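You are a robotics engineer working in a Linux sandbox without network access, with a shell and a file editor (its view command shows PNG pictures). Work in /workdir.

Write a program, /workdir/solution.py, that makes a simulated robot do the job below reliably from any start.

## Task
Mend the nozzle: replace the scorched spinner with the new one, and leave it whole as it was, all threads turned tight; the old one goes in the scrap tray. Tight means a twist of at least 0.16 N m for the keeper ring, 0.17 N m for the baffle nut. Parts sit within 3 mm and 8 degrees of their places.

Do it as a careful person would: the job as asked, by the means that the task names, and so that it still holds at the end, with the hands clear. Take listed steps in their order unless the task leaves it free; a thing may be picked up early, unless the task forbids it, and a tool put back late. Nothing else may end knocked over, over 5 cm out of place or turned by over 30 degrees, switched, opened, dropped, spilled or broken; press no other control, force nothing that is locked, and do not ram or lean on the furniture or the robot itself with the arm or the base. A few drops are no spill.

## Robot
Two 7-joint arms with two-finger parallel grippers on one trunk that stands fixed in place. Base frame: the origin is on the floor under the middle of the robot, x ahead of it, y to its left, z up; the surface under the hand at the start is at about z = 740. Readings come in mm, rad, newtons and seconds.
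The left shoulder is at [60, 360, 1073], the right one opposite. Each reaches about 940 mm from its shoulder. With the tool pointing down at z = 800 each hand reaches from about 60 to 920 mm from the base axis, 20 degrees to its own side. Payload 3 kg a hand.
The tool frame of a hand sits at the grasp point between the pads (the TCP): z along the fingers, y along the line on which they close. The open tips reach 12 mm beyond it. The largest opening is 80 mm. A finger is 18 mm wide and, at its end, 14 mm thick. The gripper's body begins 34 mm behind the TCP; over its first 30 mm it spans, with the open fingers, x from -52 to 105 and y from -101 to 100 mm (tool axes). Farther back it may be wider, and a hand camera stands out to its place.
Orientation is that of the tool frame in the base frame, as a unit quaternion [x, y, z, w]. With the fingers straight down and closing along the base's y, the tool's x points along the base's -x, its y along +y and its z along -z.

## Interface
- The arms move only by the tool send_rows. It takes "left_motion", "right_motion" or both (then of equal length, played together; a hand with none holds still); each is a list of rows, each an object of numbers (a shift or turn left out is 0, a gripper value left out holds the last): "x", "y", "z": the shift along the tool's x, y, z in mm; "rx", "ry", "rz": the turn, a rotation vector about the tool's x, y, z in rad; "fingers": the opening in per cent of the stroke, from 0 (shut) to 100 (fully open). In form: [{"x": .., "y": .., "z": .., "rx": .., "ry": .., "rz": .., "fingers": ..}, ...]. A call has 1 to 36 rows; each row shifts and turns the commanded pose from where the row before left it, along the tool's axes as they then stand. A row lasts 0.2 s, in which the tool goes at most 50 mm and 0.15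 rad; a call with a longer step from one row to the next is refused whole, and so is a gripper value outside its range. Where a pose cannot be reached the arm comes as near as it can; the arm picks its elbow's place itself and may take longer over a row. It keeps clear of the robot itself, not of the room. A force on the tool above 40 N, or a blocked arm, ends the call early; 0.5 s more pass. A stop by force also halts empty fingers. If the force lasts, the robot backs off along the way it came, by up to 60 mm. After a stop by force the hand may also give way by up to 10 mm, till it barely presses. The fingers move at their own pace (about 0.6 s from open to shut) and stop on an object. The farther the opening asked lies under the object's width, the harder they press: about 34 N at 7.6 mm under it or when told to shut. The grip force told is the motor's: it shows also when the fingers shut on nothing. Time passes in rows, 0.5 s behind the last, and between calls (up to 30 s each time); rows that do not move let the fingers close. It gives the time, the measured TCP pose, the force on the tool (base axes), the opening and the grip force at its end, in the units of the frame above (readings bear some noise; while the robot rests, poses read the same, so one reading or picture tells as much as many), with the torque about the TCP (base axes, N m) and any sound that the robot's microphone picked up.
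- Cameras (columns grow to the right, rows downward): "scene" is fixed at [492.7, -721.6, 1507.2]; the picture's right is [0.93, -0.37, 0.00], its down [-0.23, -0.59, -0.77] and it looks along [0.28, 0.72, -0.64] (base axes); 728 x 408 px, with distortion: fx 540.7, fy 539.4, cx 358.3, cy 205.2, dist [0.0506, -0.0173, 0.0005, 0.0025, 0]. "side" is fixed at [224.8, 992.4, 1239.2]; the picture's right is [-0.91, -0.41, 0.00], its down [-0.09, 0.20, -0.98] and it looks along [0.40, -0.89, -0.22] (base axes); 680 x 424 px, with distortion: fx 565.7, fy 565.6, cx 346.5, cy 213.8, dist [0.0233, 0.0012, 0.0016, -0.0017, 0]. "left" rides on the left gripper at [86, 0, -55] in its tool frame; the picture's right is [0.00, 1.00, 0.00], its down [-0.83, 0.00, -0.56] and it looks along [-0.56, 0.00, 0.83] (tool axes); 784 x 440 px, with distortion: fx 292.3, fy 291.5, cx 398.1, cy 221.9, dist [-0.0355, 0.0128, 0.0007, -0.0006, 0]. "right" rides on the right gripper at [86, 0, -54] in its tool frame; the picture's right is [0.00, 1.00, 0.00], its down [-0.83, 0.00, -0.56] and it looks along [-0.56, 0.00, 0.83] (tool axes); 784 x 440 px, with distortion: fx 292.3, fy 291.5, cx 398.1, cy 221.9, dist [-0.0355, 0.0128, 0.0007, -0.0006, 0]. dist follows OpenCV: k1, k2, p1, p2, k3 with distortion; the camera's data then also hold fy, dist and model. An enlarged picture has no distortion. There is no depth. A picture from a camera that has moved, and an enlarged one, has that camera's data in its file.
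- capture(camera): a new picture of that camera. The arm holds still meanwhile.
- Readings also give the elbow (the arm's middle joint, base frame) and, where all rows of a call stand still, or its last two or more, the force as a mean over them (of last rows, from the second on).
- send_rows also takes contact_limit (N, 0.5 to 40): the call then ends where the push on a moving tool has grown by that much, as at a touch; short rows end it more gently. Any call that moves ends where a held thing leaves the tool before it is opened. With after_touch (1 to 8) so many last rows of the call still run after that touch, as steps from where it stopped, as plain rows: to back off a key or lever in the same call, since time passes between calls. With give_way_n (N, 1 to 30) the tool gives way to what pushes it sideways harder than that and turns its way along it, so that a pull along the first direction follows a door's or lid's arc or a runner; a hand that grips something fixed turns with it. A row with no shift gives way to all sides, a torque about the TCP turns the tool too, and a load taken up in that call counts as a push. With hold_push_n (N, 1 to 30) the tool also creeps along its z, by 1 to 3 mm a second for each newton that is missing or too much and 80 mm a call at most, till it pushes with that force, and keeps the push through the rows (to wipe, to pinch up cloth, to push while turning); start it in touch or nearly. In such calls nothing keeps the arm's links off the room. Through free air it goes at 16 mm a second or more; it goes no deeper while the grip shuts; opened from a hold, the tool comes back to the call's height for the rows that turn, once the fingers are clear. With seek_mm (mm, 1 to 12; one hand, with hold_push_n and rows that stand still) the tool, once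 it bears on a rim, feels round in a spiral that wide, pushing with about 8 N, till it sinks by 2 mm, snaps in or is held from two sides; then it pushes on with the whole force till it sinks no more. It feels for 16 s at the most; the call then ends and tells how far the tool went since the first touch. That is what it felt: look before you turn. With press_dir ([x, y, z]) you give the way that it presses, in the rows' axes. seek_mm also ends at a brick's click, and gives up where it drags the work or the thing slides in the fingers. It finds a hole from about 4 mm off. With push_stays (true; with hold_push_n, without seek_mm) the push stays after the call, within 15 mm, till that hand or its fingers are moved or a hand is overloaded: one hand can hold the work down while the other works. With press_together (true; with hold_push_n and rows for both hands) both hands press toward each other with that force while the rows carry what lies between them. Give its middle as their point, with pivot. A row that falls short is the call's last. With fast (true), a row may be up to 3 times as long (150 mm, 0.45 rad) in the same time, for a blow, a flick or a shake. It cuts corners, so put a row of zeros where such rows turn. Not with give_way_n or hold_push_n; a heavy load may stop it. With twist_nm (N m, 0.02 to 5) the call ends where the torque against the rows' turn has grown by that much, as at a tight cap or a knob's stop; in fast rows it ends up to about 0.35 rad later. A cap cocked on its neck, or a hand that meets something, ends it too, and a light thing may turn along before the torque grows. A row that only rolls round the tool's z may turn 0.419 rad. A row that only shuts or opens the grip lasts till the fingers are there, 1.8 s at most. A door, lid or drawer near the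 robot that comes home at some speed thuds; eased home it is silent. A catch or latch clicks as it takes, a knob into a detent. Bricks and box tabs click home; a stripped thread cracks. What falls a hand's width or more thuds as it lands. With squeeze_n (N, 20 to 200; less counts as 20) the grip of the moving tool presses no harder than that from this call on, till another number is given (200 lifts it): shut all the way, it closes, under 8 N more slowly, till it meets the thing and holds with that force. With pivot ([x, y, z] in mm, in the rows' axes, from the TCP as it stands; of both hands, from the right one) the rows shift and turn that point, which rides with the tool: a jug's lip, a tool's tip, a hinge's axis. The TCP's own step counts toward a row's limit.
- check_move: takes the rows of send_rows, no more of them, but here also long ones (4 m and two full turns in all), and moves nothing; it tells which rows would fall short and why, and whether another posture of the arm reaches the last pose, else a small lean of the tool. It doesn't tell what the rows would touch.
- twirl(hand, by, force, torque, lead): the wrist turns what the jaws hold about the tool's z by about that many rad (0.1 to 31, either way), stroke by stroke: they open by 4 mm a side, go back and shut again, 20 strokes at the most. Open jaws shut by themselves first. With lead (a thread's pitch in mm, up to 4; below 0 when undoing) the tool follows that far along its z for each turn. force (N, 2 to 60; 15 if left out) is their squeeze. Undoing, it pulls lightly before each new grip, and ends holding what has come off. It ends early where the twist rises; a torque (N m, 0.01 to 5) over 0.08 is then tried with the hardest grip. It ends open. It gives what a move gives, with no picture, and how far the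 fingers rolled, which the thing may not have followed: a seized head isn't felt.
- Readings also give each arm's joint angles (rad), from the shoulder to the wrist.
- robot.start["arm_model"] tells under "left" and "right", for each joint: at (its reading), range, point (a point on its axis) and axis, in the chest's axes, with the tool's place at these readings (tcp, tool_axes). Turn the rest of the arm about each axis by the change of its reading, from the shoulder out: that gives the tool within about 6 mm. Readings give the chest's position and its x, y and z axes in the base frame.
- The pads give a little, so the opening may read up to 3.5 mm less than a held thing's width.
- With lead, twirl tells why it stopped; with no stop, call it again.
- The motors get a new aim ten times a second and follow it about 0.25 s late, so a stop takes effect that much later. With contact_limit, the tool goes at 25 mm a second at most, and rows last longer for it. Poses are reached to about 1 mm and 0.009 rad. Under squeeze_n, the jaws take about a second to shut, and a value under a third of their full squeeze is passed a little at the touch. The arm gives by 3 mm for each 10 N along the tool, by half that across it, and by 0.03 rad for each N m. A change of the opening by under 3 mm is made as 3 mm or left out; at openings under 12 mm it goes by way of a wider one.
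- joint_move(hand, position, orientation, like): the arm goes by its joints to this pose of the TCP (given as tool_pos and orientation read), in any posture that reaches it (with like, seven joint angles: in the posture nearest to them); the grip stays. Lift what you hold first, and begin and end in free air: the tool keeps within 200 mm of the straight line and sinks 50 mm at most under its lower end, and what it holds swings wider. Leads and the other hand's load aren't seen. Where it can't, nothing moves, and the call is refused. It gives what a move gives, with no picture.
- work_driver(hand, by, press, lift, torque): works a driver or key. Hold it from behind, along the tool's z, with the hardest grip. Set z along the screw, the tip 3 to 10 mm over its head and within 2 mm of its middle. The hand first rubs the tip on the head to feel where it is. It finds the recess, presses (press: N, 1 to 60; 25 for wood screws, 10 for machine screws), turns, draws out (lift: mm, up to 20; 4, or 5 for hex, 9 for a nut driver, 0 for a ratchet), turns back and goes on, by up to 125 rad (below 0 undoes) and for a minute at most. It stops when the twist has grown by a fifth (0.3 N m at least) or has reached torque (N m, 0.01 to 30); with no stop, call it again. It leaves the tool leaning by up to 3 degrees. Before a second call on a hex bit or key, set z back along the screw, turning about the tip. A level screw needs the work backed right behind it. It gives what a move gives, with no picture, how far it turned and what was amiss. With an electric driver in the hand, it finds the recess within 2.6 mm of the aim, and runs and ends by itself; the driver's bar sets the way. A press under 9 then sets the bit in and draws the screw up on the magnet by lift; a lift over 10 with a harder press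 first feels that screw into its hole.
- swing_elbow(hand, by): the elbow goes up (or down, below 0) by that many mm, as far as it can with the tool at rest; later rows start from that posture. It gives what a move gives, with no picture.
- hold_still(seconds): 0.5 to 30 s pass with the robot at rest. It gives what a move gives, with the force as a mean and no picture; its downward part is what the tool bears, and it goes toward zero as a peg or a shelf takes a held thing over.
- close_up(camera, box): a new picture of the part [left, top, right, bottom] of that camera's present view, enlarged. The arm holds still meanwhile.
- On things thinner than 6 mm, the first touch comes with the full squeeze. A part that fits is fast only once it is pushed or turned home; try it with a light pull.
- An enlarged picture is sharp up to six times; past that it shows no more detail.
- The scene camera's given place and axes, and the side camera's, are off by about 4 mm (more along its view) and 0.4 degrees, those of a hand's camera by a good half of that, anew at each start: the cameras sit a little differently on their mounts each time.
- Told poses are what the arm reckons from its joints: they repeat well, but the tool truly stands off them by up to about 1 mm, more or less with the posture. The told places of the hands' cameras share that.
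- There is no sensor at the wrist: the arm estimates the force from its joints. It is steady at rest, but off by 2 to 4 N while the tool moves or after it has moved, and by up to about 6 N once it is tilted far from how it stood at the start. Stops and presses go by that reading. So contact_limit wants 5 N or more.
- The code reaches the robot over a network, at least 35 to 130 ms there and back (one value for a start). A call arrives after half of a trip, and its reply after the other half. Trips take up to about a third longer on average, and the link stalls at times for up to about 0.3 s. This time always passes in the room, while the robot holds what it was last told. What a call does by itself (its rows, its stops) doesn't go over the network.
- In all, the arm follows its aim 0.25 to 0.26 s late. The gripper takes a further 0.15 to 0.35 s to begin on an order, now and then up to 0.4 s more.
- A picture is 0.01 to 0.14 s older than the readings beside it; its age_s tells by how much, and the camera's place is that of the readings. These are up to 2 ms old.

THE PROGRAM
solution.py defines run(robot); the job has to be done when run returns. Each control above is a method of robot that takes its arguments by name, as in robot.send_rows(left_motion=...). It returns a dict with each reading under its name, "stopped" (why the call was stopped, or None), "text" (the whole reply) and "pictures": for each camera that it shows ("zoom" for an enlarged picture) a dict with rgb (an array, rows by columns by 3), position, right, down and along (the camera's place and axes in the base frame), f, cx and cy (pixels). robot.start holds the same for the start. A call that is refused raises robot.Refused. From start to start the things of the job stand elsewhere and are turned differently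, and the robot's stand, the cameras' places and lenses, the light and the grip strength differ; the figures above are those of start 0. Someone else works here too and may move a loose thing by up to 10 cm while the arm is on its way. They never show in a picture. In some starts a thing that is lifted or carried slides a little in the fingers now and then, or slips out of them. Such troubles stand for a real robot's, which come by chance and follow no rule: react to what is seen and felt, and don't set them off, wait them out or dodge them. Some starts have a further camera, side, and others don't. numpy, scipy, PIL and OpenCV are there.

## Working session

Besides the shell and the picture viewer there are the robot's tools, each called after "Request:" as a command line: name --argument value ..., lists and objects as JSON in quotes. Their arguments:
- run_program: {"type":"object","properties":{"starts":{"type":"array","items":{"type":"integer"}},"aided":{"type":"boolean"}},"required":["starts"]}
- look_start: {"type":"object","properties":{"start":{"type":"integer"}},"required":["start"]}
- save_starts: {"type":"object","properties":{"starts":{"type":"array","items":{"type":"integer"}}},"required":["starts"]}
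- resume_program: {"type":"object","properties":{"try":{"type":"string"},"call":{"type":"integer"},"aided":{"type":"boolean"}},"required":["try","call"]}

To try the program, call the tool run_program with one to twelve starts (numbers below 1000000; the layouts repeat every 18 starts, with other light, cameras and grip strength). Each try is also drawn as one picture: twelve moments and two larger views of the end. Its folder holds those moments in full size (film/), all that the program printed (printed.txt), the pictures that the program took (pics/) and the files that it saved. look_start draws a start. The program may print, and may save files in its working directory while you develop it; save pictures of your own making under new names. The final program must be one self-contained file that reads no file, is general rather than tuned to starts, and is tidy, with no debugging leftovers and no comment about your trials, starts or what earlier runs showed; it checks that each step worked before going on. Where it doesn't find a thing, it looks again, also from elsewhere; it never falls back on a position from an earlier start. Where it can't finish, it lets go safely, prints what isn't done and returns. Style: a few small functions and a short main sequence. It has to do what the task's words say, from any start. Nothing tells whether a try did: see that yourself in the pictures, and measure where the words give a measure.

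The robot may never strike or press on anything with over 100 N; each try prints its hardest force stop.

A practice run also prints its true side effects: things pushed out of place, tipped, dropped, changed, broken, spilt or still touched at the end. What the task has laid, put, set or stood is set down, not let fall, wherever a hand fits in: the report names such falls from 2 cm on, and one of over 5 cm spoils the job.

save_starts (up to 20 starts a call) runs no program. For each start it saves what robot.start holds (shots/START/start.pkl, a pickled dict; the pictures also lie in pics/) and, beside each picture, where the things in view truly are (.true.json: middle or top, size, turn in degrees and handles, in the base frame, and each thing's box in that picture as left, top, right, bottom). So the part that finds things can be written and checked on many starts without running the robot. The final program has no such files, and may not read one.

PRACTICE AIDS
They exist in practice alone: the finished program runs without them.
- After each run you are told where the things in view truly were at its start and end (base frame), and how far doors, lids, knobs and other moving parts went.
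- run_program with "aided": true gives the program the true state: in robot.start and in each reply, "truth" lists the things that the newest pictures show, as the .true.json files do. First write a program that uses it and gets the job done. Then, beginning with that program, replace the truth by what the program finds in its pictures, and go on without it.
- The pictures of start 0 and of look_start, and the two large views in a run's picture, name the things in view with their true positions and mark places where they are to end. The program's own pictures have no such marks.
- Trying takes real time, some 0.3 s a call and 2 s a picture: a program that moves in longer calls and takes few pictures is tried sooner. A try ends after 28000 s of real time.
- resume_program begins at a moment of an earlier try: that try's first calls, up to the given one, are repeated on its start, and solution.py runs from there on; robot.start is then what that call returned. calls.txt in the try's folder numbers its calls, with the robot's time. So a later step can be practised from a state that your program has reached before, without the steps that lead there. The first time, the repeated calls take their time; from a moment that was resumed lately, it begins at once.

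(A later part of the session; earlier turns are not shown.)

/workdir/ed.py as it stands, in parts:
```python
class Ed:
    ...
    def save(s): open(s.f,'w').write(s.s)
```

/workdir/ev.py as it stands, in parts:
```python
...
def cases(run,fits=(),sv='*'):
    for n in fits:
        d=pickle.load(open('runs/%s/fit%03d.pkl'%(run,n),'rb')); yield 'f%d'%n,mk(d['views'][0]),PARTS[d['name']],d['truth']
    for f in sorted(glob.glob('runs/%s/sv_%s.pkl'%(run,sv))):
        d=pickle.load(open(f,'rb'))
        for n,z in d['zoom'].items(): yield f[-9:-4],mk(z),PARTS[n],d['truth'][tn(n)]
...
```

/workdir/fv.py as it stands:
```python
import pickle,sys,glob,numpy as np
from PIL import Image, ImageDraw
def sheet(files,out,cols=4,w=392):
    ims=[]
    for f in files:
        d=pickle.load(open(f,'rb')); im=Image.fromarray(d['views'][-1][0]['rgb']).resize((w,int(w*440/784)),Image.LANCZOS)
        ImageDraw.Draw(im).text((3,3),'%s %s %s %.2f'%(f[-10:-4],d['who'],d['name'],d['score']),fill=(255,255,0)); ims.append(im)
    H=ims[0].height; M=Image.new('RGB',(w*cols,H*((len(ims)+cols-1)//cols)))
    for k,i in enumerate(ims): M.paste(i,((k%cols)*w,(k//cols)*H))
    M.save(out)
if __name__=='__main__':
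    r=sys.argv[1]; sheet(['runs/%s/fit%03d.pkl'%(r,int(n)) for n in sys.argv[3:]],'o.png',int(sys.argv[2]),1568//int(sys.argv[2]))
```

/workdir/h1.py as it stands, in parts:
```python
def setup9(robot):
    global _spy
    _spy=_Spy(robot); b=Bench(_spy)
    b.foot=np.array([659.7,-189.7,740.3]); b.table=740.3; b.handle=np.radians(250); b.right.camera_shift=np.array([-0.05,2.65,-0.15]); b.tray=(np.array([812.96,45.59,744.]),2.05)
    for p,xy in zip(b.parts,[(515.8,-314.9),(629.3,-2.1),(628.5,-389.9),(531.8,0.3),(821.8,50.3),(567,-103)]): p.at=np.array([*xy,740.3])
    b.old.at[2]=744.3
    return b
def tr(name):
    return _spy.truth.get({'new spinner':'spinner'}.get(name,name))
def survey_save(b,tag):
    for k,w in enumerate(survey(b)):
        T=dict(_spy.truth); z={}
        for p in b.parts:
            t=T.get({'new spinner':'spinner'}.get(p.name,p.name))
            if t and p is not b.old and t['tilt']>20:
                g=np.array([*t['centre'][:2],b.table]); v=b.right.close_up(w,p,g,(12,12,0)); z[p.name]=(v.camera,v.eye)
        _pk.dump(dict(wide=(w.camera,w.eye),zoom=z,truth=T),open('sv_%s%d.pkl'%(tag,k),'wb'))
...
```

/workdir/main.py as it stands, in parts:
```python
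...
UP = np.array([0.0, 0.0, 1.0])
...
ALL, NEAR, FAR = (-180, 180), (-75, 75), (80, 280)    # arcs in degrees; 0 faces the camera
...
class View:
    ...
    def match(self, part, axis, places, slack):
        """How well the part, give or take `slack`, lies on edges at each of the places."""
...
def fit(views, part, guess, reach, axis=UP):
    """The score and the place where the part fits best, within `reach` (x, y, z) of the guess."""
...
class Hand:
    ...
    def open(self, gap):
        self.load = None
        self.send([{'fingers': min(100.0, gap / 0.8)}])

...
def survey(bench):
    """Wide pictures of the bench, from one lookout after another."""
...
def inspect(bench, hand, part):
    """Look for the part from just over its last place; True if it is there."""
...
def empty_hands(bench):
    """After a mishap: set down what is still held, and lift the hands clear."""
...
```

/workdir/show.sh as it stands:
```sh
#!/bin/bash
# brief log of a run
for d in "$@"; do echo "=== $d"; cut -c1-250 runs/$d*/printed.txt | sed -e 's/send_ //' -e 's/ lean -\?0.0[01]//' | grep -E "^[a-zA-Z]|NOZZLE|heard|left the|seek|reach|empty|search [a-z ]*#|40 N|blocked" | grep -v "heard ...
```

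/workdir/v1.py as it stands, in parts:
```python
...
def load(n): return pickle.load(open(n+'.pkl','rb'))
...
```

```bash
cd /workdir; ./show.sh 021_start4 021_start5; grep -E "twirl|FIT|alt|COLOUR" runs/021_start4/printed.txt | cut -c1-330
```

```text
=== 021_start4
find_nozzle nut #0; search bumper #0; NOZZLE [ 660.2 -139.7 740.8] handle 248.0 shift [-1.25 -0.95 -1.15] tray (array([722.67, 116.79, 744. ]), np.float64(1.3370532079216775));-bumper #26;-bumper #41;-nut #47;-nut #70;-disc #74;-disc #90;-keeper #94;-keeper #118;scrap scorched spinner #122;scrap scorched spinner #140;+new spinner #144; search new spinner #144; search new spinner #153;+new spinner #176;+keeper #179;+keeper #198;+keeper #211;+disc #215;+disc #234;+nut #237;+nut #256;+nut #271;+bumper #275;+bumper #293; #302 1072s right=17 conta=24 [660.3, -139.7, 898.1] yaw -0.00 F [-1.3, -2.8, -0.6] gap 57.6 >> heard: snap / stopped in row 11 (right hand): touch;+bumper #303;END sim 1078 s, real 469 s, cpu 26;
=== 021_start5
find_nozzle nut #0; search bumper #0; NOZZLE [ 709.8 -140. 740. ] handle 248.0 shift [-0.4 0.65 -0.55] tray (array([574., 8., 744.]), np.float64(2.356194490192345));-bumper #26;-bumper #41;-nut #47;-nut #70;-disc #74;-disc #90;-keeper #94;-keeper #114;scrap scorched spinner #120;scrap scorched spinner #138;+new spinner #142; search new spinner #142;+new spinner #165;+new spinner #185;+keeper #188;+keeper #207;+keeper #220;+disc #224;+disc #243;+nut #246;+nut #265;+nut #280;+bumper #284; #296 1018s right=11 [512.5, -156.9, 935.0] yaw 0.45 F [0.0, -0.2, 0.0] gap 0.0 >> heard: thud / stopped in row 8 (right hand): the held thing left the tool; the commanded pose is now the measured one;bumper: it slipped out of the fingers; empty_hands #296;+bumper #298; search bumper #298;+bumper #319; #328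 1066s right=17 conta=24 [709.4, -139.9, 897.4] yaw 0.00 F [-1.5, -1.4, 2.0] gap 57.8 >> heard: snap / stopped in row 17 (right hand): touch;+bumper #329;END sim 1073 s, real 465 s, cpu 28;
  FIT1 search rubber bumper [ 658.85 -138.75  856.  ] score 0.82 d_guess [ 0.85 -0.75  0.  ] err [-1.15  1.25  0.  ] tilt 0 yaw -20.0
  FIT2 find_nozzle rubber bumper [ 658.95 -138.75  855.65] score 0.74 d_guess [ 0.1   0.   -0.35] err [-1.05  1.25 -0.35] tilt 0 yaw -20.0
  FIT3 inspect rubber bumper [ 660.3  -140.1   857.05] score 0.75 d_guess [  0.1   -0.4  -15.55] err [ 0.3  -0.1   1.05] tilt 0 yaw -20.0
  FIT4 inspect rubber bumper [ 614.3  -323.62  740.8 ] score 0.89 d_guess [ 0.   -0.15  0.  ] err [ 0.3  -0.62  0.8 ] tilt 0 yaw -2.0
      alt [-0. -0. -1.] [ 614.05 -323.32  740.8 ] score 0.53 err [ 0.05 -0.32  0.8 ]
  FIT5 inspect baffle nut [ 660.6 -139.7  913.4] score 0.76 d_guess [ 0.4  0.  -7.8] err [0.6 0.3 0.4] tilt 0 yaw -20.0
    #56 157s twirl force=30 by=-31 lead=-1.0 [660.0, -140.3, 931.2] yaw -2.10 lean 0.00 F [-0.6, -2.9, -2.2] gap 37.6 >> fingers rolled: -16.773 / strokes: 7
    #59 221s twirl force=30 by=-28.06770449666731 lead=-1.0 [660.3, -139.6, 933.5] yaw -2.09 lean 0.00 F [-0.3, -2.4, -1.1] gap 37.6 >> fingers rolled: -12.566 / strokes: 5
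    #62 268s twirl force=30 by=-15.501704496667312 lead=-1.0 [660.1, -139.5, 940.3] yaw -2.09 lean 0.01 F [0.6, -2.2, -2.3] gap 23.6 >> fingers rolled: -9.425 / strokes: 4 / stopped: it has come off its thread and is still held
  FIT6 inspect baffle nut [496.17 -44.28 740.8 ] score 0.91 d_guess [0.6  0.25 0.  ] err [ 0.17 -0.28  0.8 ] tilt 0 yaw -162.0
  FIT7 inspect baffle disc [ 660.6 -139.7  906. ] score 0.81 d_guess [ 0.4  0.  -6.4] err [0.6 0.3 1. ] tilt 0 yaw -20.0
  FIT8 inspect baffle disc [ 500.36 -241.91  740.8 ] score 0.88 d_guess [ 0.25 -0.15  0.  ] err [0.36 0.09 0.8 ] tilt 0 yaw -3.0
  FIT9 inspect keeper ring [ 660.45 -139.85  890.4 ] score 0.80 d_guess [ 0.25 -0.15 -7.7 ] err [0.45 0.15 0.9 ] tilt 0 yaw -20.0
    #103 398s twirl force=30 by=-24.525072003453698 lead=-1.5 [660.4, -139.8, 913.8] yaw -2.08 lean -0.00 F [0.5, -3.3, -0.6] gap 57.6 >> fingers rolled: -13.631 / strokes: 6
    #106 475s twirl force=30 by=-10.894072003453697 lead=-1.5 [659.4, -139.4, 918.0] yaw -0.62 lean -0.01 F [0.3, -2.6, -1.8] gap 56.8 >> fingers rolled: -10.891 / strokes: 7
  FIT10 inspect keeper ring [574.52  29.61 740.8 ] score 0.98 d_guess [-0.45 -0.4   0.  ] err [ 0.52 -0.39  0.3 ] tilt 0 yaw 113.0
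  FIT11 inspect scorched spinner [ 660.5  -139.7   880.95] score 0.57 d_guess [ 0.3   0.   -8.05] err [0.5  0.3  0.95] tilt 0 yaw -20.0
  COLOUR scorched spinner [4.5  4.24 3.84] r-b 0.66
  FIT12 inspect scorched spinner [723.88 116.69 744.8 ] score 0.91 d_guess [-0.4  -0.85  0.  ] err [-0.12 -0.31  0.8 ] tilt 0 yaw -2.0
  COLOUR scorched spinner [4.33 4.03 3.62] r-b 0.71
  FIT13 search new spinner [712.55 -22.   740.8 ] score 1.01 d_guess [0.55 0.   0.  ] err [0.55 0.   0.8 ] tilt 0 yaw -113.0
      alt [-0. -0. -1.] [708.6  -23.75 740.8 ] score 0.73 err [-3.4  -1.75  0.8 ]
      alt [-0.87 -0.5   0.  ] [703.35 -26.4  740.8 ] score 0.42 err [-8.65 -4.4  16.3 ]
  COLOUR new spinner [5.44 5.39 5.17] r-b 0.27
  FIT14 inspect new spinner [708.15  -8.55 740.8 ] score 0.09 d_guess [-4.4  13.45  0.  ] err [ 55.15 -10.55   0.8 ] tilt 0 yaw -115.0
  FIT15 search new spinner [632.25  10.75 740.8 ] score 1.00 d_guess [0.25 0.75 0.  ] err [ 1.25 -0.25  0.8 ] tilt 0 yaw -114.0
      alt [-0. -0. -1.] [629.75   8.55 740.8 ] score 0.72 err [-1.25 -2.45  0.8 ]
  COLOUR new spinner [5.53 5.46 5.23] r-b 0.30
  FIT16 inspect new spinner [632.65  11.   740.8 ] score 1.02 d_guess [0.4  0.25 0.  ] err [1.65 0.   0.8 ] tilt 0 yaw -114.0
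  COLOUR new spinner [5.22 5.14 4.9 ] r-b 0.32
  FIT17 insert new spinner [ 660.53 -139.8   945.55] score 0.58 d_guess [ 0.05 -0.4  -0.25] err [ 0.53 -0.8   0.55] tilt 0 yaw -46.0
  FIT18 inspect new spinner [ 660.3  -139.45  881.2 ] score 0.65 d_guess [ 0.1   0.25 -7.8 ] err [0.3  0.55 1.2 ] tilt 0 yaw -46.0
  COLOUR new spinner [5.03 4.82 4.58] r-b 0.46
  FIT19 inspect keeper ring [574.67  29.61 740.8 ] score 1.00 d_guess [0.15 0.   0.  ] err [ 0.67 -0.39  0.3 ] tilt 0 yaw 113.0
  FIT20 insert keeper ring [ 660.28 -139.95  945.25] score 0.80 d_guess [ 0.3  -0.15 -0.45] err [0.28 0.05 0.75] tilt 0 yaw 78.0
  FIT21 inspect keeper ring [ 660.35 -139.85  894.95] score 0.75 d_guess [ 0.15 -0.15 -3.15] err [0.35 0.15 0.45] tilt 0 yaw 78.0
    #206 705s twirl force=30 by=24.315632493214093 lead=1.5 torqu=0.35 [660.2, -139.8, 912.3] yaw -1.94 lean 0.00 F [-0.2, -1.5, -1.1] gap 56.0 >> fingers rolled: 17.628 / strokes: 7
    #208 745s twirl force=30 by=6.6876324932140925 lead=1.5 torqu=0.35 [659.4, -140.2, 911.1] yaw 0.70 lean -0.00 F [0.2, -2.8, -2.8] gap 57.2 >> fingers rolled: 3.526 / strokes: 4 / stopped: the twist at the wrist rose to the torque asked for
    #210 759s twirl force=30 by=4.0 lead=1.5 torqu=0.35 [660.7, -139.5, 911.1] yaw 0.67 lean -0.00 F [0.1, -2.7, 0.2] gap 57.2 >> fingers rolled: 0.035 / strokes: 2 / stopped: the twist at the wrist rose to the torque asked for
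  FIT22 inspect keeper ring [ 660.5 -139.7  890.2] score 0.74 d_guess [ 0.3  0.  -7.9] err [0.5 0.3 0.7] tilt 0 yaw 75.0
  FIT23 inspect baffle disc [ 500.36 -242.16  740.8 ] score 0.89 d_guess [ 0.   -0.25  0.  ] err [ 0.36 -0.16  0.8 ] tilt 0 yaw -3.0
  FIT24 insert baffle disc [ 661.23 -139.15  945.75] score 0.78 d_guess [ 0.3   0.15 -0.25] err [ 1.23 -0.15  0.75] tilt 0 yaw -20.0
  FIT25 inspect baffle disc [ 660.6  -139.55  906.75] score 0.79 d_guess [ 0.4   0.15 -5.65] err [ 0.6  -0.55  1.75] tilt 0 yaw -20.0
  FIT26 inspect baffle nut [496.17 -44.28 740.8 ] score 0.91 d_guess [0. 0. 0.] err [ 0.17 -0.28  0.8 ] tilt 0 yaw -162.0
  FIT27 insert baffle nut [ 662.31 -139.6   944.4 ] score 0.78 d_guess [ 2.1  0.  -1.2] err [ 2.31  0.4  -0.6 ] tilt 0 yaw 164.0
  FIT28 inspect baffle nut [ 660.6  -139.85  919.8 ] score 0.76 d_guess [ 0.4  -0.15 -1.4 ] err [0.6  0.15 0.8 ] tilt 0 yaw 164.0
    #264 896s twirl force=30 by=31 lead=1.0 torqu=0.35 [660.0, -139.7, 931.5] yaw -1.93 lean 0.01 F [0.1, -2.5, -1.5] gap 36.8 >> fingers rolled: 17.628 / strokes: 7
    #266 960s twirl force=30 by=24.071111843077517 lead=1.0 torqu=0.35 [660.4, -139.4, 930.2] yaw -1.95 lean 0.01 F [0.5, -3.1, -1.7] gap 37.6 >> fingers rolled: 15.708 / strokes: 6
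    #268 996s twirl force=30 by=8.363111843077519 lead=1.0 torqu=0.35 [660.5, -139.7, 927.7] yaw 0.68 lean 0.01 F [1.2, -2.0, -0.8] gap 37.6 >> fingers rolled: 4.538 / strokes: 4 / stopped: the twist at the wrist rose to the torque asked for
    #270 1026s twirl force=30 by=4.0 lead=1.0 torqu=0.35 [660.3, -139.5, 929.4] yaw 1.67 lean 0.00 F [-0.8, -1.7, -1.0] gap 37.6 >> fingers rolled: 2.915 / strokes: 4 / stopped: the twist at the wrist rose to the torque asked for
  FIT29 inspect baffle nut [ 660.6  -139.85  913.95] score 0.74 d_guess [ 0.4  -0.15 -7.25] err [0.6  0.15 0.95] tilt 0 yaw 144.0
  FIT30 inspect rubber bumper [ 614.45 -323.62  740.8 ] score 0.94 d_guess [0.15 0.   0.  ] err [ 0.45 -0.62  0.8 ] tilt 0 yaw -2.0
      alt [-0. -0. -1.] [ 614.15 -323.62  740.8 ] score 0.54 err [ 0.15 -0.62  0.8 ]
  FIT31 insert rubber bumper [ 661.47 -137.85  945.35] score 0.55 d_guess [0.05 1.75 0.35] err [1.47 0.15 0.35] tilt 1 yaw -11.0
  FIT32 inspect rubber bumper [ 660.6  -139.85  857.95] score 0.79 d_guess [  0.4   -0.15 -14.65] err [0.6  0.15 0.95] tilt 0 yaw -11.0
  FIT33 inspect rubber bumper [ 660.2  -139.85  857.  ] score 0.74 d_guess [  0.    -0.15 -15.6 ] err [0.2  0.15 1.  ] tilt 0 yaw -11.0
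```

```bash
cd /workdir && grep -E "twirl|FIT|alt|COLOUR|^[a-z]" runs/021_start5/printed.txt | cut -c1-330
```

```text
find_nozzle baffle nut #0
  FIT1 search rubber bumper [ 708.  -141.4  856. ] score 0.84 d_guess [0.  0.6 0. ] err [-2.  -1.4  0. ] tilt 0 yaw -20.0
  FIT2 find_nozzle rubber bumper [ 709.4  -140.65  855.45] score 0.78 d_guess [ 1.4   0.75 -0.55] err [-0.6  -0.65 -0.55] tilt 0 yaw -20.0
take_off rubber bumper #26
  FIT3 inspect rubber bumper [ 709.55 -140.    856.3 ] score 0.78 d_guess [ -0.25   0.   -15.5 ] err [-0.45  0.    0.3 ] tilt 0 yaw -20.0
take_off rubber bumper #41
  FIT4 inspect rubber bumper [ 524.3  -180.27  740.  ] score 1.02 d_guess [0.4 0.  0. ] err [ 0.3  -0.27  0.  ] tilt 0 yaw -2.0
      alt [-0. -0. -1.] [ 523.9  -180.27  740.  ] score 0.55 err [-0.1  -0.27  0.  ]
take_off baffle nut #47
  FIT5 inspect baffle nut [ 710.05 -139.85  912.75] score 0.78 d_guess [ 0.25  0.15 -7.65] err [ 0.05  0.15 -0.25] tilt 0 yaw -20.0
    #56 159s twirl force=30 by=-31 lead=-1.0 [709.6, -140.2, 932.1] yaw -2.26 lean 0.00 F [0.2, 0.4, -0.2] gap 37.7 >> fingers rolled: -16.598 / strokes: 7
    #59 236s twirl force=30 by=-27.300226700590517 lead=-1.0 [709.8, -140.0, 932.9] yaw -2.26 lean 0.01 F [-1.0, -0.4, -1.6] gap 37.7 >> fingers rolled: -15.708 / strokes: 6
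    #62 269s twirl force=30 by=-11.592226700590519 lead=-1.0 [709.7, -140.3, 938.5] yaw -2.26 lean 0.01 F [-0.4, 0.9, -1.4] gap 23.8 >> fingers rolled: -6.283 / strokes: 3 / stopped: it has come off its thread and is still held
take_off baffle nut #70
  FIT6 inspect baffle nut [ 637.8  -315.94  740.  ] score 0.85 d_guess [0.   0.45 0.  ] err [-0.2   0.06  0.  ] tilt 0 yaw 174.0
take_off baffle disc #74
  FIT7 inspect baffle disc [ 710.1  -140.    905.15] score 0.86 d_guess [ 0.3   0.   -6.45] err [0.1  0.   0.15] tilt 0 yaw -20.0
take_off baffle disc #90
  FIT8 inspect baffle disc [ 710.4 -378.8  740. ] score 0.90 d_guess [-0.4 -1.   0. ] err [0.4 0.2 0. ] tilt 0 yaw -20.0
take_off keeper ring #94
  FIT9 inspect keeper ring [ 709.7  -140.15  889.8 ] score 0.79 d_guess [-0.1  -0.15 -7.5 ] err [-0.3  -0.15  0.3 ] tilt 0 yaw -20.0
    #103 400s twirl force=30 by=-23.687313962496226 lead=-1.5 [710.1, -140.0, 914.7] yaw -2.26 lean 0.01 F [-1.8, 0.0, -1.4] gap 57.5 >> fingers rolled: -13.456 / strokes: 6
    #106 435s twirl force=30 by=-10.23131396249623 lead=-1.5 [709.3, -139.6, 920.3] yaw -2.26 lean 0.00 F [-1.3, -0.9, -2.0] gap 37.4 >> fingers rolled: -6.283 / strokes: 3 / stopped: it has come off its thread and is still held
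take_off keeper ring #114
  FIT10 inspect keeper ring [ 542.01 -315.14  740.  ] score 1.02 d_guess [0.4 0.6 0. ] err [ 0.01  0.86 -0.5 ] tilt 0 yaw 144.0
scrap scorched spinner #120
  FIT11 inspect scorched spinner [ 710.2  -140.15  879.4 ] score 0.60 d_guess [ 0.4  -0.15 -8.8 ] err [ 0.2  -0.15 -0.6 ] tilt 0 yaw -20.0
  COLOUR scorched spinner [4.48 4.21 3.93] r-b 0.54
scrap scorched spinner #138
  FIT12 inspect scorched spinner [576.52  10.12 744.  ] score 1.01 d_guess [-0.4  1.   0. ] err [-0.48  1.12  0.  ] tilt 0 yaw 58.0
  COLOUR scorched spinner [4.44 4.15 3.93] r-b 0.51
put_on new spinner #142
  FIT13 search new spinner [741.85 -40.   740.  ] score 1.04 d_guess [-0.15  0.    0.  ] err [-1.15 -2.    0.  ] tilt 0 yaw -11.0
      alt [-0. -0. -1.] [737.4 -41.6 740. ] score 0.68 err [-5.6 -3.6  0. ]
  COLOUR new spinner [5.46 5.4  5.32] r-b 0.15
  FIT14 inspect new spinner [741.85 -39.25 740.  ] score 1.08 d_guess [0.   0.75 0.  ] err [-1.15 -1.25  0.  ] tilt 0 yaw -11.0
  COLOUR new spinner [5.12 5.03 4.95] r-b 0.17
put_on new spinner #165
  FIT15 inspect new spinner [ 617.87 -410.03  740.  ] score 1.08 d_guess [-0.75 -0.15  0.  ] err [-0.13 -0.03  0.  ] tilt 0 yaw 66.0
  COLOUR new spinner [4.86 4.72 4.61] r-b 0.25
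  FIT16 insert new spinner [ 711.21 -139.55  944.65] score 0.60 d_guess [ 0.9   0.15 -0.55] err [ 0.21  0.45 -0.35] tilt 0 yaw 76.0
put_on new spinner #185
  FIT17 inspect new spinner [ 710.2 -140.4  880.8] score 0.64 d_guess [ 0.4 -0.4 -7.4] err [-0.8 -0.4  0.8] tilt 0 yaw 76.0
  COLOUR new spinner [4.98 4.73 4.62] r-b 0.36
put_on keeper ring #188
  FIT18 inspect keeper ring [ 541.86 -315.29  740.  ] score 1.01 d_guess [-0.15 -0.15  0.  ] err [-0.14  0.71 -0.5 ] tilt 0 yaw 144.0
  FIT19 insert keeper ring [ 710.18 -139.55  945.6 ] score 0.82 d_guess [0.75 0.15 0.1 ] err [0.18 0.45 0.1 ] tilt 0 yaw 110.0
put_on keeper ring #207
  FIT20 inspect keeper ring [ 709.9  -140.15  894.35] score 0.79 d_guess [ 0.1  -0.15 -2.95] err [-0.1  -0.15 -0.15] tilt 0 yaw 109.0
    #215 703s twirl force=30 by=25.15339053417156 lead=1.5 torqu=0.35 [709.5, -140.7, 911.7] yaw -1.75 lean 0.01 F [-0.8, 0.5, -0.7] gap 57.5 >> fingers rolled: 17.453 / strokes: 7
    #217 730s twirl force=30 by=7.700390534171561 lead=1.5 torqu=0.35 [710.0, -139.9, 911.6] yaw 0.50 lean 0.01 F [0.4, -0.9, -0.3] gap 57.1 >> fingers rolled: 1.518 / strokes: 3 / stopped: the twist at the wrist rose to the torque asked for
    #219 744s twirl force=30 by=6.18239053417156 lead=1.5 torqu=0.35 [710.1, -139.8, 910.4] yaw 0.47 lean -0.00 F [-0.4, 0.0, -0.7] gap 57.1 >> fingers rolled: 0.017 / strokes: 2 / stopped: the twist at the wrist rose to the torque asked for
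put_on keeper ring #220
  FIT21 inspect keeper ring [ 709.7  -140.    889.65] score 0.77 d_guess [-0.1   0.   -7.65] err [-0.3   0.    0.15] tilt 0 yaw 109.0
put_on baffle disc #224
  FIT22 inspect baffle disc [ 710.4  -378.65  740.  ] score 0.90 d_guess [0.   0.15 0.  ] err [0.4  0.35 0.  ] tilt 0 yaw -20.0
  FIT23 insert baffle disc [ 710.65 -139.85  945.25] score 0.88 d_guess [ 0.15  0.15 -0.15] err [-0.35  0.15  0.25] tilt 0 yaw -20.0
put_on baffle disc #243
  FIT24 inspect baffle disc [ 710.2 -140.   905.6] score 0.79 d_guess [ 0.4  0.  -6. ] err [-0.8  0.   0.6] tilt 0 yaw -21.0
put_on baffle nut #246
  FIT25 inspect baffle nut [ 637.8  -315.94  740.  ] score 0.89 d_guess [0. 0. 0.] err [-0.2   0.06  0.  ] tilt 0 yaw 174.0
  FIT26 insert baffle nut [ 710.99 -139.35  944.4 ] score 0.75 d_guess [ 1.4  -0.25 -1.  ] err [ 0.99 -0.35 -1.6 ] tilt 0 yaw 165.0
put_on baffle nut #265
  FIT27 inspect baffle nut [ 709.9  -139.75  918.9 ] score 0.73 d_guess [ 0.1   0.25 -1.5 ] err [-0.1   0.25 -0.1 ] tilt 0 yaw 165.0
    #273 882s twirl force=30 by=31 lead=1.0 torqu=0.35 [709.9, -140.2, 930.1] yaw -1.58 lean 0.01 F [0.0, -0.7, -0.3] gap 36.7 >> fingers rolled: 17.279 / strokes: 7
    #275 946s twirl force=30 by=23.791793312359417 lead=1.0 torqu=0.35 [709.9, -139.4, 928.0] yaw -1.77 lean 0.01 F [-0.2, 0.6, -1.1] gap 37.7 >> fingers rolled: 15.882 / strokes: 6
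    #277 982s twirl force=30 by=7.909793312359415 lead=1.0 torqu=0.35 [709.6, -140.2, 927.2] yaw 0.69 lean 0.01 F [-0.9, -1.7, -0.5] gap 37.7 >> fingers rolled: 4.555 / strokes: 4 / stopped: the twist at the wrist rose to the torque asked for
    #279 996s twirl force=30 by=4.0 lead=1.0 torqu=0.35 [709.8, -139.9, 928.4] yaw 0.61 lean -0.00 F [-1.4, -0.3, -1.4] gap 37.7 >> fingers rolled: 0.017 / strokes: 2 / stopped: the twist at the wrist rose to the torque asked for
put_on baffle nut #280
  FIT28 inspect baffle nut [ 709.9  -140.15  913.05] score 0.71 d_guess [ 0.1  -0.15 -7.35] err [-0.1  -0.15  0.05] tilt 0 yaw 144.0
put_on rubber bumper #284
  FIT29 inspect rubber bumper [ 523.75 -180.27  740.  ] score 1.01 d_guess [-0.55  0.    0.  ] err [-0.25 -0.27  0.  ] tilt 0 yaw -2.0
      alt [-0. -0. -1.] [ 523.45 -180.27  740.  ] score 0.52 err [-0.55 -0.27  0.  ]
rubber bumper: it slipped out of the fingers
put_on rubber bumper #298
  FIT30 search rubber bumper [ 532.   -175.85  740.  ] score 1.02 d_guess [0.   0.15 0.  ] err [ 0.   -0.85  0.  ] tilt 0 yaw -12.0
      alt [-0. -0. -1.] [ 532.   -176.15  740.  ] score 0.49 err [ 0.   -1.15  0.  ]
  FIT31 inspect rubber bumper [ 532.6  -174.85  740.  ] score 0.97 d_guess [0.6 1.  0. ] err [0.6  0.15 0.  ] tilt 0 yaw -12.0
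      alt [-0. -0. -1.] [ 532.25 -175.    740.  ] score 0.56 err [0.25 0.   0.  ]
  FIT32 insert rubber bumper [ 712.55 -137.35  943.3 ] score 0.36 d_guess [ 1.85  2.45 -2.3 ] err [ 2.55  1.65 -2.7 ] tilt 3 yaw -34.0
put_on rubber bumper #319
  FIT33 inspect rubber bumper [ 709.4  -139.75  857.35] score 0.82 d_guess [ -0.4    0.25 -14.45] err [-0.6   0.25  0.35] tilt 0 yaw -35.0
put_on rubber bumper #329
  FIT34 inspect rubber bumper [ 709.65 -140.    856.5 ] score 0.80 d_guess [ -0.15   0.   -15.3 ] err [-0.35  0.    0.5 ] tilt 0 yaw -35.0
```

```bash
cd /workdir && grep -h -B3 -A6 "left the tool" runs/018_start2/printed.txt runs/018_start3/printed.txt | cut -c1-260; python fv.py 021_start5 4 29 30 31 32
```

```text
 plan rubber bumper #37
  plan (array([538.  ,   6.  , 781.45]), np.float64(0.5999999999999985), 0.0)
    #39 52s send_ right=5 [538.4, 5.6, 986.0] yaw 0.60 lean -0.00 F [-0.3, -0.8, -3.0] gap 58.5 
    #40 54s send_ right=36 conta=10 [537.8, 6.3, 955.1] yaw 0.60 lean 0.00 F [-0.2, -0.8, -3.0] gap 31.4 >> heard: thud / stopped in row 7 (right hand): the held thing left the tool; the commanded pose is now the measured one
rubber bumper: it slipped out of the fingers
 empty_hands #40
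    #41 55s send_ right=1 [537.5, 6.1, 955.3] yaw 0.60 lean 0.00 F [0.5, -1.0, -1.6] gap 38.0 
    #42 56s send_ right=1 [537.8, 6.1, 957.5] yaw 0.60 lean 0.00 F [-0.9, -1.0, -1.8] gap 38.0 
take_off rubber bumper #42
 search rubber bumper #42
--
 plan keeper ring #108
  plan (array([ 660.  , -358.  ,  760.55]), np.float64(-1.1102230246251565e-15), 0.0)
    #110 422s send_ right=31 [661.1, -357.6, 965.9] yaw 0.00 lean 0.00 F [-0.6, -0.5, -1.7] gap 36.9 
    #111 424s send_ right=36 conta=10 [660.6, -357.2, 923.5] yaw 0.01 lean 0.00 F [1.3, -1.7, 0.7] gap 27.1 >> heard: thud / stopped in row 9 (right hand): the held thing left the tool; the commanded pose is now the measured one
keeper ring: it slipped out of the fingers
 empty_hands #111
    #112 425s send_ right=1 [660.9, -357.4, 923.2] yaw 0.01 lean 0.00 F [0.5, -0.3, -0.2] gap 33.5 
    #113 426s send_ right=4 [660.6, -357.4, 957.4] yaw 0.01 lean 0.00 F [-0.5, -0.4, -2.7] gap 33.5 
take_off keeper ring #113
 search keeper ring #113
--
 plan baffle nut #61
  plan (array([ 712.  , -324.  ,  755.55]), np.float64(0.4499999999999986), 0.0)
    #63 269s send_ right=25 [712.2, -323.2, 959.7] yaw 0.46 lean -0.00 F [-0.4, 2.4, 0.6] gap 23.5 
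    #64 273s send_ right=36 conta=10 [712.1, -324.0, 862.2] yaw 0.45 lean -0.00 F [0.1, 0.3, 1.2] gap 7.6 >> heard: thud / stopped in row 20 (right hand): the held thing left the tool; the commanded pose is now the measured one
baffle nut: it slipped out of the fingers
 empty_hands #64
    #65 274s send_ right=1 [712.1, -324.0, 862.1] yaw 0.45 lean -0.00 F [0.1, 0.3, 1.3] gap 19.9 
    #66 277s send_ right=10 [711.8, -324.1, 957.3] yaw 0.45 lean -0.00 F [-0.9, 0.5, 0.2] gap 19.9 
take_off baffle nut #66
 search baffle nut #66
```

```bash
cd /workdir && sed -n 1,175p runs/020_start9/printed.txt | grep -v "check:" | cut -c1-200 | tail -60; tail -25 runs/020_start9/calls.txt | cut -c1-200
```

```text
    #89 1158s send_ right=3 [659.4, -493.7, 789.4] yaw 2.25 lean -0.45 F [1.9, 1.0, -0.6] gap 45.6 
 park #89
 choose new spinner #89
  plan (array([484.21, 185.08, 762.96]), np.float64(3.299999999999997), 0.7)
    #91 1161s send_ right=10 [666.7, -503.7, 972.0] yaw 2.25 lean -0.45 F [1.8, -0.2, 0.6] gap 45.6 
    #92 1165s send_ right=18 [440.5, 178.5, 972.5] yaw -2.98 lean 0.70 F [-0.9, 0.8, 1.3] gap 45.6 
    #93 1173s send_ right=36 conta=10 [452.0, 180.3, 800.3] yaw -2.98 lean 0.70 F [-1.5, 0.7, 2.0] gap 45.6 
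    #94 1175s send_ right=7 conta=10 [474.1, 183.5, 774.1] yaw -2.98 lean 0.70 F [-3.2, 1.9, 2.1] gap 45.6 
    #95 1177s send_ right=12 conta=6 [479.4, 184.2, 762.6] yaw -2.98 lean 0.70 F [-2.9, 3.2, 3.3] gap 45.6 >> stopped in row 9 (right hand): touch
    #96 1178s send_ right=1 [479.4, 184.1, 762.5] yaw -2.98 lean 0.70 F [-3.4, 3.0, 2.7] gap 58.6 
    #97 1179s send_ right=4 [460.0, 181.1, 785.2] yaw -2.98 lean 0.70 F [-3.8, 1.6, 3.2] gap 58.6 
    #98 1180s send_ right=2 [459.9, 180.8, 844.7] yaw -2.98 lean 0.70 F [-2.7, 2.4, 2.1] gap 58.6 
TIPPED new spinner {'name': 'spinner', 'centre': [497.0, 186.0, 748.0], 'size': [47.0, 47.0, 16.0], 'yaw': -3.0, 'tilt': 180, 'foot_top_z': [740.0, 756.0]} [0. 0. 1.]
 choose new spinner #99
  plan (array([497. , 186. , 754.8]), np.float64(0.8999999999999984), 0.0)
    #101 1183s send_ right=7 [460.2, 180.6, 953.0] yaw -2.98 lean 0.70 F [-3.6, 1.8, 1.8] gap 58.6 
    #102 1188s send_ right=23 [496.9, 186.2, 952.2] yaw 0.90 lean -0.00 F [0.5, 0.6, -1.0] gap 58.6 
    #103 1194s send_ right=30 conta=10 [496.6, 186.6, 809.6] yaw 0.90 lean -0.00 F [2.2, 0.1, -0.2] gap 58.6 
  FIT1 inspect new spinner [497.85 190.   740.3 ] score 0.61 d_guess [0.85 4.   0.  ] err [0.85 4.   0.3 ] tilt 180 yaw -3.0
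      alt [-0. -0. -1.] [495.4 186.  740.3] score 0.77 err [-1.6  0.   0.3]
  COLOUR new spinner [5.38 5.28 5.13] r-b 0.25
 grasp baffle disc #105
 choose baffle disc #105
  plan (array([504.36,  97.14, 763.92]), np.float64(1.499999999999998), 0.7)
    #107 1197s send_ right=1 [496.6, 186.6, 809.7] yaw 0.90 lean -0.00 F [1.8, 0.2, -0.3] gap 49.6 
    #108 1200s send_ right=8 [496.4, 186.3, 952.0] yaw 0.90 lean -0.00 F [1.9, 0.6, -0.6] gap 49.6 
    #109 1202s send_ right=10 [507.9, 139.3, 952.3] yaw 1.50 lean 0.70 F [2.1, -1.2, -1.0] gap 49.6 
    #110 1210s send_ right=36 conta=10 [505.1, 118.1, 786.9] yaw 1.50 lean 0.70 F [0.7, -3.2, 1.8] gap 49.6 
    #111 1211s send_ right=1 conta=10 [505.2, 115.1, 783.2] yaw 1.50 lean 0.70 F [0.8, -1.1, 0.2] gap 49.6 
    #112 1212s send_ right=7 conta=8 [504.4, 97.5, 763.8] yaw 1.50 lean 0.70 F [0.5, -2.4, 0.1] gap 49.6 
    #113 1214s send_ right=1 squee=200 [504.6, 97.4, 763.8] yaw 1.50 lean 0.70 F [0.2, -1.6, -0.6] gap 34.1 
 lift baffle disc #113
    #114 1215s send_ right=2 [505.2, 110.7, 779.2] yaw 1.50 lean 0.70 F [-0.6, -1.2, 0.0] gap 34.1 
 park #114
MISHAP there is no room on the bench
 empty_hands #114
 park #114
Traceback (most recent call last):
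  File "solution.py", line 947, in run
    grasp(b,h,p); lift(b,h,p); park(b,h)
                               ~~~~^^^^^
  File "solution.py", line 888, in g
    r=f(bench,*a,**k)
  File "solution.py", line 707, in park
    set_down(bench, hand, free_spot(bench, hand.load.part, {hand, also or bench.right}))
                          ~~~~~~~~~^^^^^^^^^^^^^^^^^^^^^^^^^^^^^^^^^^^^^^^^^^^^^^^^^^^^
  File "solution.py", line 688, in free_spot
    raise Mishap('there is no room on the bench')
<run_path>.Mishap: there is no room on the bench

During handling of the above exception, another exception occurred:

Traceback (most recent call last):
  File "solution.py", line 951, in run
    except Mishap as m: print('MISHAP',m); empty_hands(b)
                                           ~~~~~~~~~~~^^^
511 1158.2 s check_move
512 1160.8 s send_rows
513 1164.9 s send_rows
514 1172.7 s send_rows
515 1174.6 s send_rows
516 1176.9 s send_rows
517 1178.1 s send_rows
518 1179.4 s send_rows
519 1180.4 s send_rows
520 1180.4 s capture
521 1180.6 s check_move
522 1182.7 s send_rows
523 1188.0 s send_rows
524 1194.5 s send_rows
525 1194.6 s capture
526 1194.6 s close_up
527 1196.5 s check_move
528 1197.4 s send_rows
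529 1199.5 s send_rows
530 1202.1 s send_rows
531 1209.8 s send_rows
532 1210.6 s send_rows
533 1212.5 s send_rows
534 1214.2 s send_rows
535 1215.3 s send_rows
```

```bash
cd /workdir && cat > h3.py <<'EOF'
def run(robot):
    b=setup9(robot); h=b.right
    st=[(b.bumper,(502,-71)),(b.keeper,(515,-314)),(b.nut,(636,-379)),(b.new,(497,186)),(b.disc,(504,92))]
    for p,xy in st: p.at=np.array([*xy,b.table])
    b.disc.axis=np.array([0,1.,0])
    survey_save(b,'flip')
    for p,_ in st[:4]:
        t=None
        for w in survey(b):
            t=tr(p.name)
            if t: break
        print('TRUE',t); p.at=np.array([*t['centre'][:2],b.table])
        try: inspect(b,h,p)
        except Mishap as m: print('MISHAP',m); empty_hands(b)
        p.axis=UP
EOF
cat main.py debug.py h1.py h3.py > solution.py
```

```text
(no output)
```

Request:
resume_program --try "020_start9" --call 526 --aided true

```text
start 9: the program ran to its end; ended at 1267 s after 67 calls; force stops 0; side effects: none; picture: runs/022_start9/film.png
truly, at the start (base frame, mm): spinner middle [567.0, -103.0, 748.0], turned 20.0 degrees; baffle disc middle [660.0, -190.0, 909.0], turned -20.0 degrees; keeper ring middle [660.0, -190.0, 897.0], turned -20.0 degrees; baffle nut middle [660.0, -190.0, 919.0], turned -20.0 degrees; rubber bumper middle [660.0, -190.0, 883.0], turned -20.0 degrees; scrap top [814.0, 48.0, 744.0], turned -63.0 degrees; scrap tray middle [814.0, 48.0, 755.0], turned -63.0 degrees
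truly, at the end (base frame, mm): spinner middle [497.0, 186.0, 748.0], turned -3.0 degrees; baffle disc middle [504.0, 92.0, 758.0], turned 4.0 degrees; keeper ring middle [515.0, -314.0, 748.0], turned -23.0 degrees; baffle nut middle [636.0, -379.0, 746.0], turned -84.0 degrees; rubber bumper middle [502.0, -71.0, 767.0], turned 12.0 degrees; scorched spinner middle [820.0, 48.0, 752.0], turned 49.0 degrees; scrap top [815.0, 48.0, 744.0], turned -63.0 degrees; scrap tray middle [815.0, 48.0, 755.0], turned -63.0 degrees
5  0.25  0.3 ]
    #44 1226s send_ right=7 [488.5, -49.7, 952.2] yaw 0.59 lean -0.00 F [0.1, 0.9, 0.0] gap 58.6 
    #45 1228s send_ right=6 [559.6, -130.4, 1079.8] yaw 0.00 lean 0.15 F [1.7, -1.1, -1.1] gap 58.6 
TRUE {'name': 'keeper ring', 'centre': [515.0, -314.0, 748.0], 'size': [38.0, 38.0, 15.0], 'yaw': -23.0, 'tilt': 180, 'foot_top_z': [740.0, 755.0]}
 choose keeper ring #46
  plan (array([ 515. , -314. ,  761.3]), np.float64(0.1499999999999988), 0.0)
    #48 1230s send_ right=6 [515.1, -313.3, 951.4] yaw 0.16 lean -0.00 F [0.6, 0.1, 0.8] gap 58.6 
    #49 1236s send_ right=29 conta=10 [515.4, -313.8, 817.5] yaw 0.14 lean -0.00 F [0.6, 1.6, 1.0] gap 58.6 
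  FIT2 inspect keeper ring [ 514.45 -313.85  740.3 ] score 0.82 d_guess [-0.55  0.15  0.  ] err [-0.55  0.15 -0.2 ] tilt 180 yaw -23.0
    #52 1240s send_ right=8 [514.8, -313.5, 952.1] yaw 0.14 lean 0.00 F [0.6, -0.6, -0.7] gap 58.6 
    #53 1242s send_ right=6 [559.5, -129.7, 1081.3] yaw 0.00 lean 0.15 F [1.7, -0.7, 0.5] gap 58.6 
TRUE {'name': 'baffle nut', 'centre': [636.0, -379.0, 746.0], 'size': [25.0, 25.0, 12.0], 'yaw': -84.0, 'tilt': 180, 'foot_top_z': [740.0, 752.0]}
 choose baffle nut #54
  plan (array([ 636. , -379. ,  755.3]), np.float64(-0.6000000000000008), 0.0)
    #56 1245s send_ right=8 [635.5, -379.3, 951.4] yaw -0.60 lean 0.00 F [0.7, 0.0, 0.9] gap 58.6 
    #57 1251s send_ right=30 conta=10 [635.3, -379.1, 808.9] yaw -0.60 lean 0.00 F [0.4, -0.2, 0.0] gap 58.6 
  FIT3 inspect baffle nut [ 635.85 -379.    740.3 ] score 0.84 d_guess [-0.15  0.    0.  ] err [-0.15  0.    0.3 ] tilt 180 yaw -84.0
    #60 1255s send_ right=8 [635.7, -378.4, 952.2] yaw -0.60 lean -0.00 F [1.6, -0.2, 0.0] gap 58.6 
    #61 1257s send_ right=8 [560.2, -130.8, 1081.5] yaw 0.00 lean 0.15 F [2.6, 0.3, 0.4] gap 58.6 
TRUE {'name': 'spinner', 'centre': [497.0, 186.0, 748.0], 'size': [47.0, 47.0, 16.0], 'yaw': -3.0, 'tilt': 180, 'foot_top_z': [740.0, 756.0]}
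 choose new spinner #62
  plan (array([497. , 186. , 754.8]), np.float64(0.8999999999999984), 0.0)
    #64 1260s send_ right=9 [497.3, 186.4, 952.9] yaw 0.90 lean -0.00 F [0.3, 0.6, 0.4] gap 58.6 
    #65 1266s send_ right=30 conta=10 [497.2, 187.7, 810.9] yaw 0.90 lean -0.00 F [1.8, 0.5, 1.7] gap 58.6 
  FIT4 inspect new spinner [498.5  189.25 740.3 ] score 0.59 d_guess [1.5  3.25 0.  ] err [1.5  3.25 0.3 ] tilt 180 yaw -3.0
      alt [-0. -0. -1.] [495.25 186.1  740.3 ] score 0.82 err [-1.75  0.1   0.3 ]
  COLOUR new spinner [5.46 5.35 5.19] r-b 0.27
```

```bash
cd /workdir && python - <<'EOF'
import pickle,numpy as np
from PIL import Image
fs=['runs/022_start9/fit%03d.pkl'%n for n in (1,2,3,4)]+['runs/021_start4/fit%03d.pkl'%n for n in (4,10,6,16)]
ims=[]
for f in fs:
    d=pickle.load(open(f,'rb')); a=d['views'][-1][0]['rgb']; im=Image.fromarray(a[:,172:612]).resize((392,392),Image.LANCZOS); ims.append(im)
S=Image.new('RGB',(392*4,392*2))
for k,i in enumerate(ims): S.paste(i,((k%4)*392,(k//4)*392))
S.save('o.png')
EOF
```

```text
(no output)
```

View /workdir/o.png

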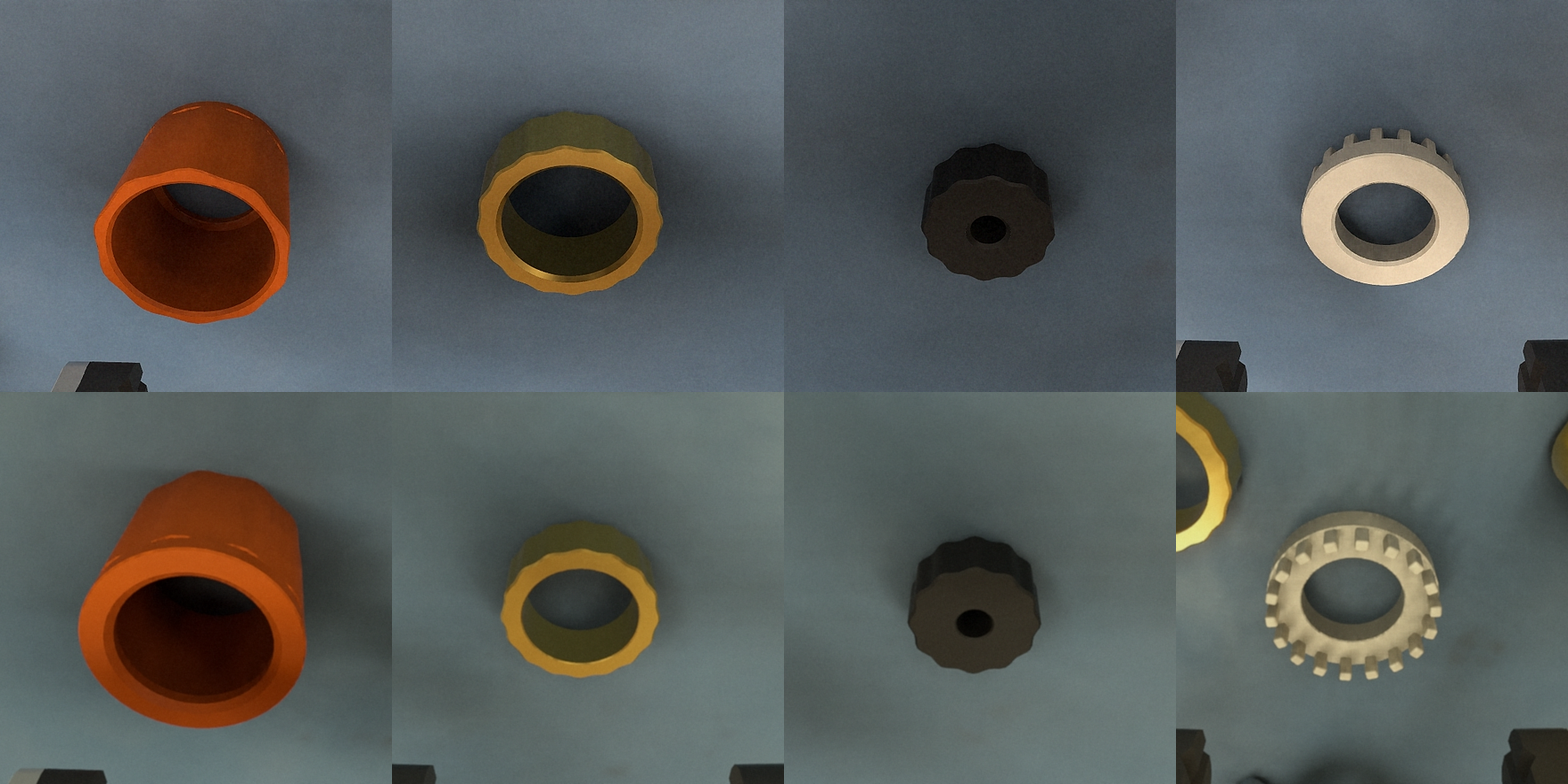

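```bash
cd /workdir && cat > t10.py <<'EOF'
from ev import *
from dataclasses import replace
A,N,F=M.ALL,M.NEAR,M.FAR
def prof(v,p,pl,h,arc,rs):
    out=[]
    for r in rs:
        q=replace(p,top=((r,h,arc),),under=None); out.append(v.match(q,UP,pl[None],0.15)[0])
    out=np.array(out)
    return ' '.join('%.1f:%.2f'%(rs[i],out[i]) for i in range(1,len(rs)-1) if out[i]>=out[i-1] and out[i]>=out[i+1] and out[i]>0.3)
cs=list(cases('022_start9',(1,2,3,4),sv='x'))+list(cases('021_start4',(4,10,6,16)))
first={'rubber bumper':((25.2,54,A),),'keeper ring':((15.1,15,A),(18.7,14.9,A)),'baffle nut':((4.2,12,A),(12,11.7,F),(12.1,0.3,N)),'new spinner':((15,16,A),(23.4,15.9,A))}
for k,(tag,v,p,t) in enumerate(cs):
    g=np.array([*t['centre'][:2],740.3 if k<4 else 740.8])
    q=replace(p,top=first[p.name]) if k<4 else p
    s,pl=M.fit([v],q,g,(3,3,0)); print(p.name,t['tilt'],'%.2f'%s,pl-g)
    rs=np.arange(2,p.width/2+1.5,0.1)
    for h in {'rubber bumper':(54,52.5,0),'keeper ring':(15,14,0),'baffle nut':(12,11.2),'new spinner':(16,15,7.5,0)}[p.name]:
        print('   h',h,'NEAR',prof(v,p,pl,h,N,rs),'| FAR',prof(v,p,pl,h,F,rs))
EOF
python t10.py
```

```text
rubber bumper 180 0.66 [-0.45  0.1   0.  ]
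   h 54 NEAR 25.1:0.99 28.8:0.69 29.4:0.58 | FAR 23.1:0.75 25.1:0.43 28.0:0.79
   h 52.5 NEAR 24.7:0.83 28.1:0.56 28.8:0.61 | FAR 24.5:0.80 26.8:0.33 29.2:0.83
   h 0 NEAR 27.5:0.38 28.8:0.99 | FAR 21.8:0.43
keeper ring 180 0.88 [0.4  0.25 0.  ]
   h 15 NEAR 14.5:0.70 15.1:1.08 19.2:0.81 | FAR 2.9:0.33 13.4:0.87 15.1:0.93 18.5:0.89
   h 14 NEAR 14.1:0.86 14.6:0.86 18.7:0.76 | FAR 3.7:0.35 14.0:1.17 15.7:0.66 19.1:0.90
   h 0 NEAR 5.9:0.48 10.1:0.35 10.7:0.38 18.8:0.67 | FAR 14.0:0.82
baffle nut 180 0.57 [ 0.4  -0.25  0.  ]
   h 12 NEAR 3.8:1.00 12.0:0.47 12.5:0.44 | FAR 2.9:0.84 4.2:0.46 11.7:0.67
   h 11.2 NEAR 3.3:1.16 11.7:0.40 12.0:0.50 | FAR 3.3:1.11 12.2:0.76
new spinner 180 0.91 [-1.4  0.6  0. ]
   h 16 NEAR 14.4:1.06 23.5:1.16 | FAR 5.1:0.35 7.0:0.47 7.3:0.45 13.6:0.98 15.2:0.76 23.0:1.20
   h 15 NEAR 14.0:1.19 23.1:1.09 | FAR 8.0:0.48 14.1:1.22 15.7:0.51 23.6:1.19
   h 7.5 NEAR 9.4:0.58 19.1:0.54 23.2:0.63 | FAR 7.4:0.35 14.0:1.07 20.6:0.40
   h 0 NEAR 4.6:0.51 14.7:0.45 22.9:0.49 | FAR 19.9:0.36
rubber bumper 0 0.89 [ 0.4 -0.6  0. ]
   h 54 NEAR 21.2:0.91 22.6:0.78 29.0:0.99 | FAR 16.1:0.33 19.3:0.79 22.8:0.60 28.4:1.07
   h 52.5 NEAR 20.6:1.10 22.0:0.56 28.4:0.92 | FAR 17.5:0.40 20.4:1.07 23.7:0.33 29.4:1.01
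   h 0 NEAR 28.6:0.85 | FAR 25.2:0.31
keeper ring 0 0.99 [ 0.4 -0.4  0. ]
   h 15 NEAR 13.9:1.12 18.9:0.87 | FAR 3.8:0.34 4.0:0.34 14.1:1.12 18.7:0.92
   h 14 NEAR 13.5:1.01 18.4:0.86 | FAR 4.7:0.38 14.6:0.99 19.2:0.86
   h 0 NEAR 5.2:0.53 10.6:0.46 12.7:0.33 18.5:0.73 | FAR 14.7:0.65
baffle nut 0 0.92 [ 0.25 -0.25  0.  ]
   h 12 NEAR 3.3:1.16 12.0:0.54 12.2:0.53 | FAR 3.3:1.07 11.8:0.73
   h 11.2 NEAR 2.8:1.09 11.7:0.60 | FAR 3.7:0.97 12.3:0.85
new spinner 0 1.02 [1.6 0.  0. ]
   h 16 NEAR 16.0:0.34 18.0:0.46 | FAR 2.5:0.32 8.6:0.45 20.1:0.44 23.0:0.60
   h 15 NEAR 15.3:0.33 17.5:0.45 | FAR 3.3:0.34 9.5:0.45 20.5:0.44 23.5:0.49
   h 7.5 NEAR 13.5:1.09 23.1:0.89 | FAR 3.3:0.32 3.9:0.31 9.2:0.57 14.7:0.96
   h 0 NEAR 9.1:0.64 19.3:0.55 21.7:0.31 23.2:0.78 24.4:0.41 | FAR 8.1:0.33 8.9:0.33 10.3:0.42 11.4:0.44 13.0:0.40 14.6:0.80 21.0:0.44
```

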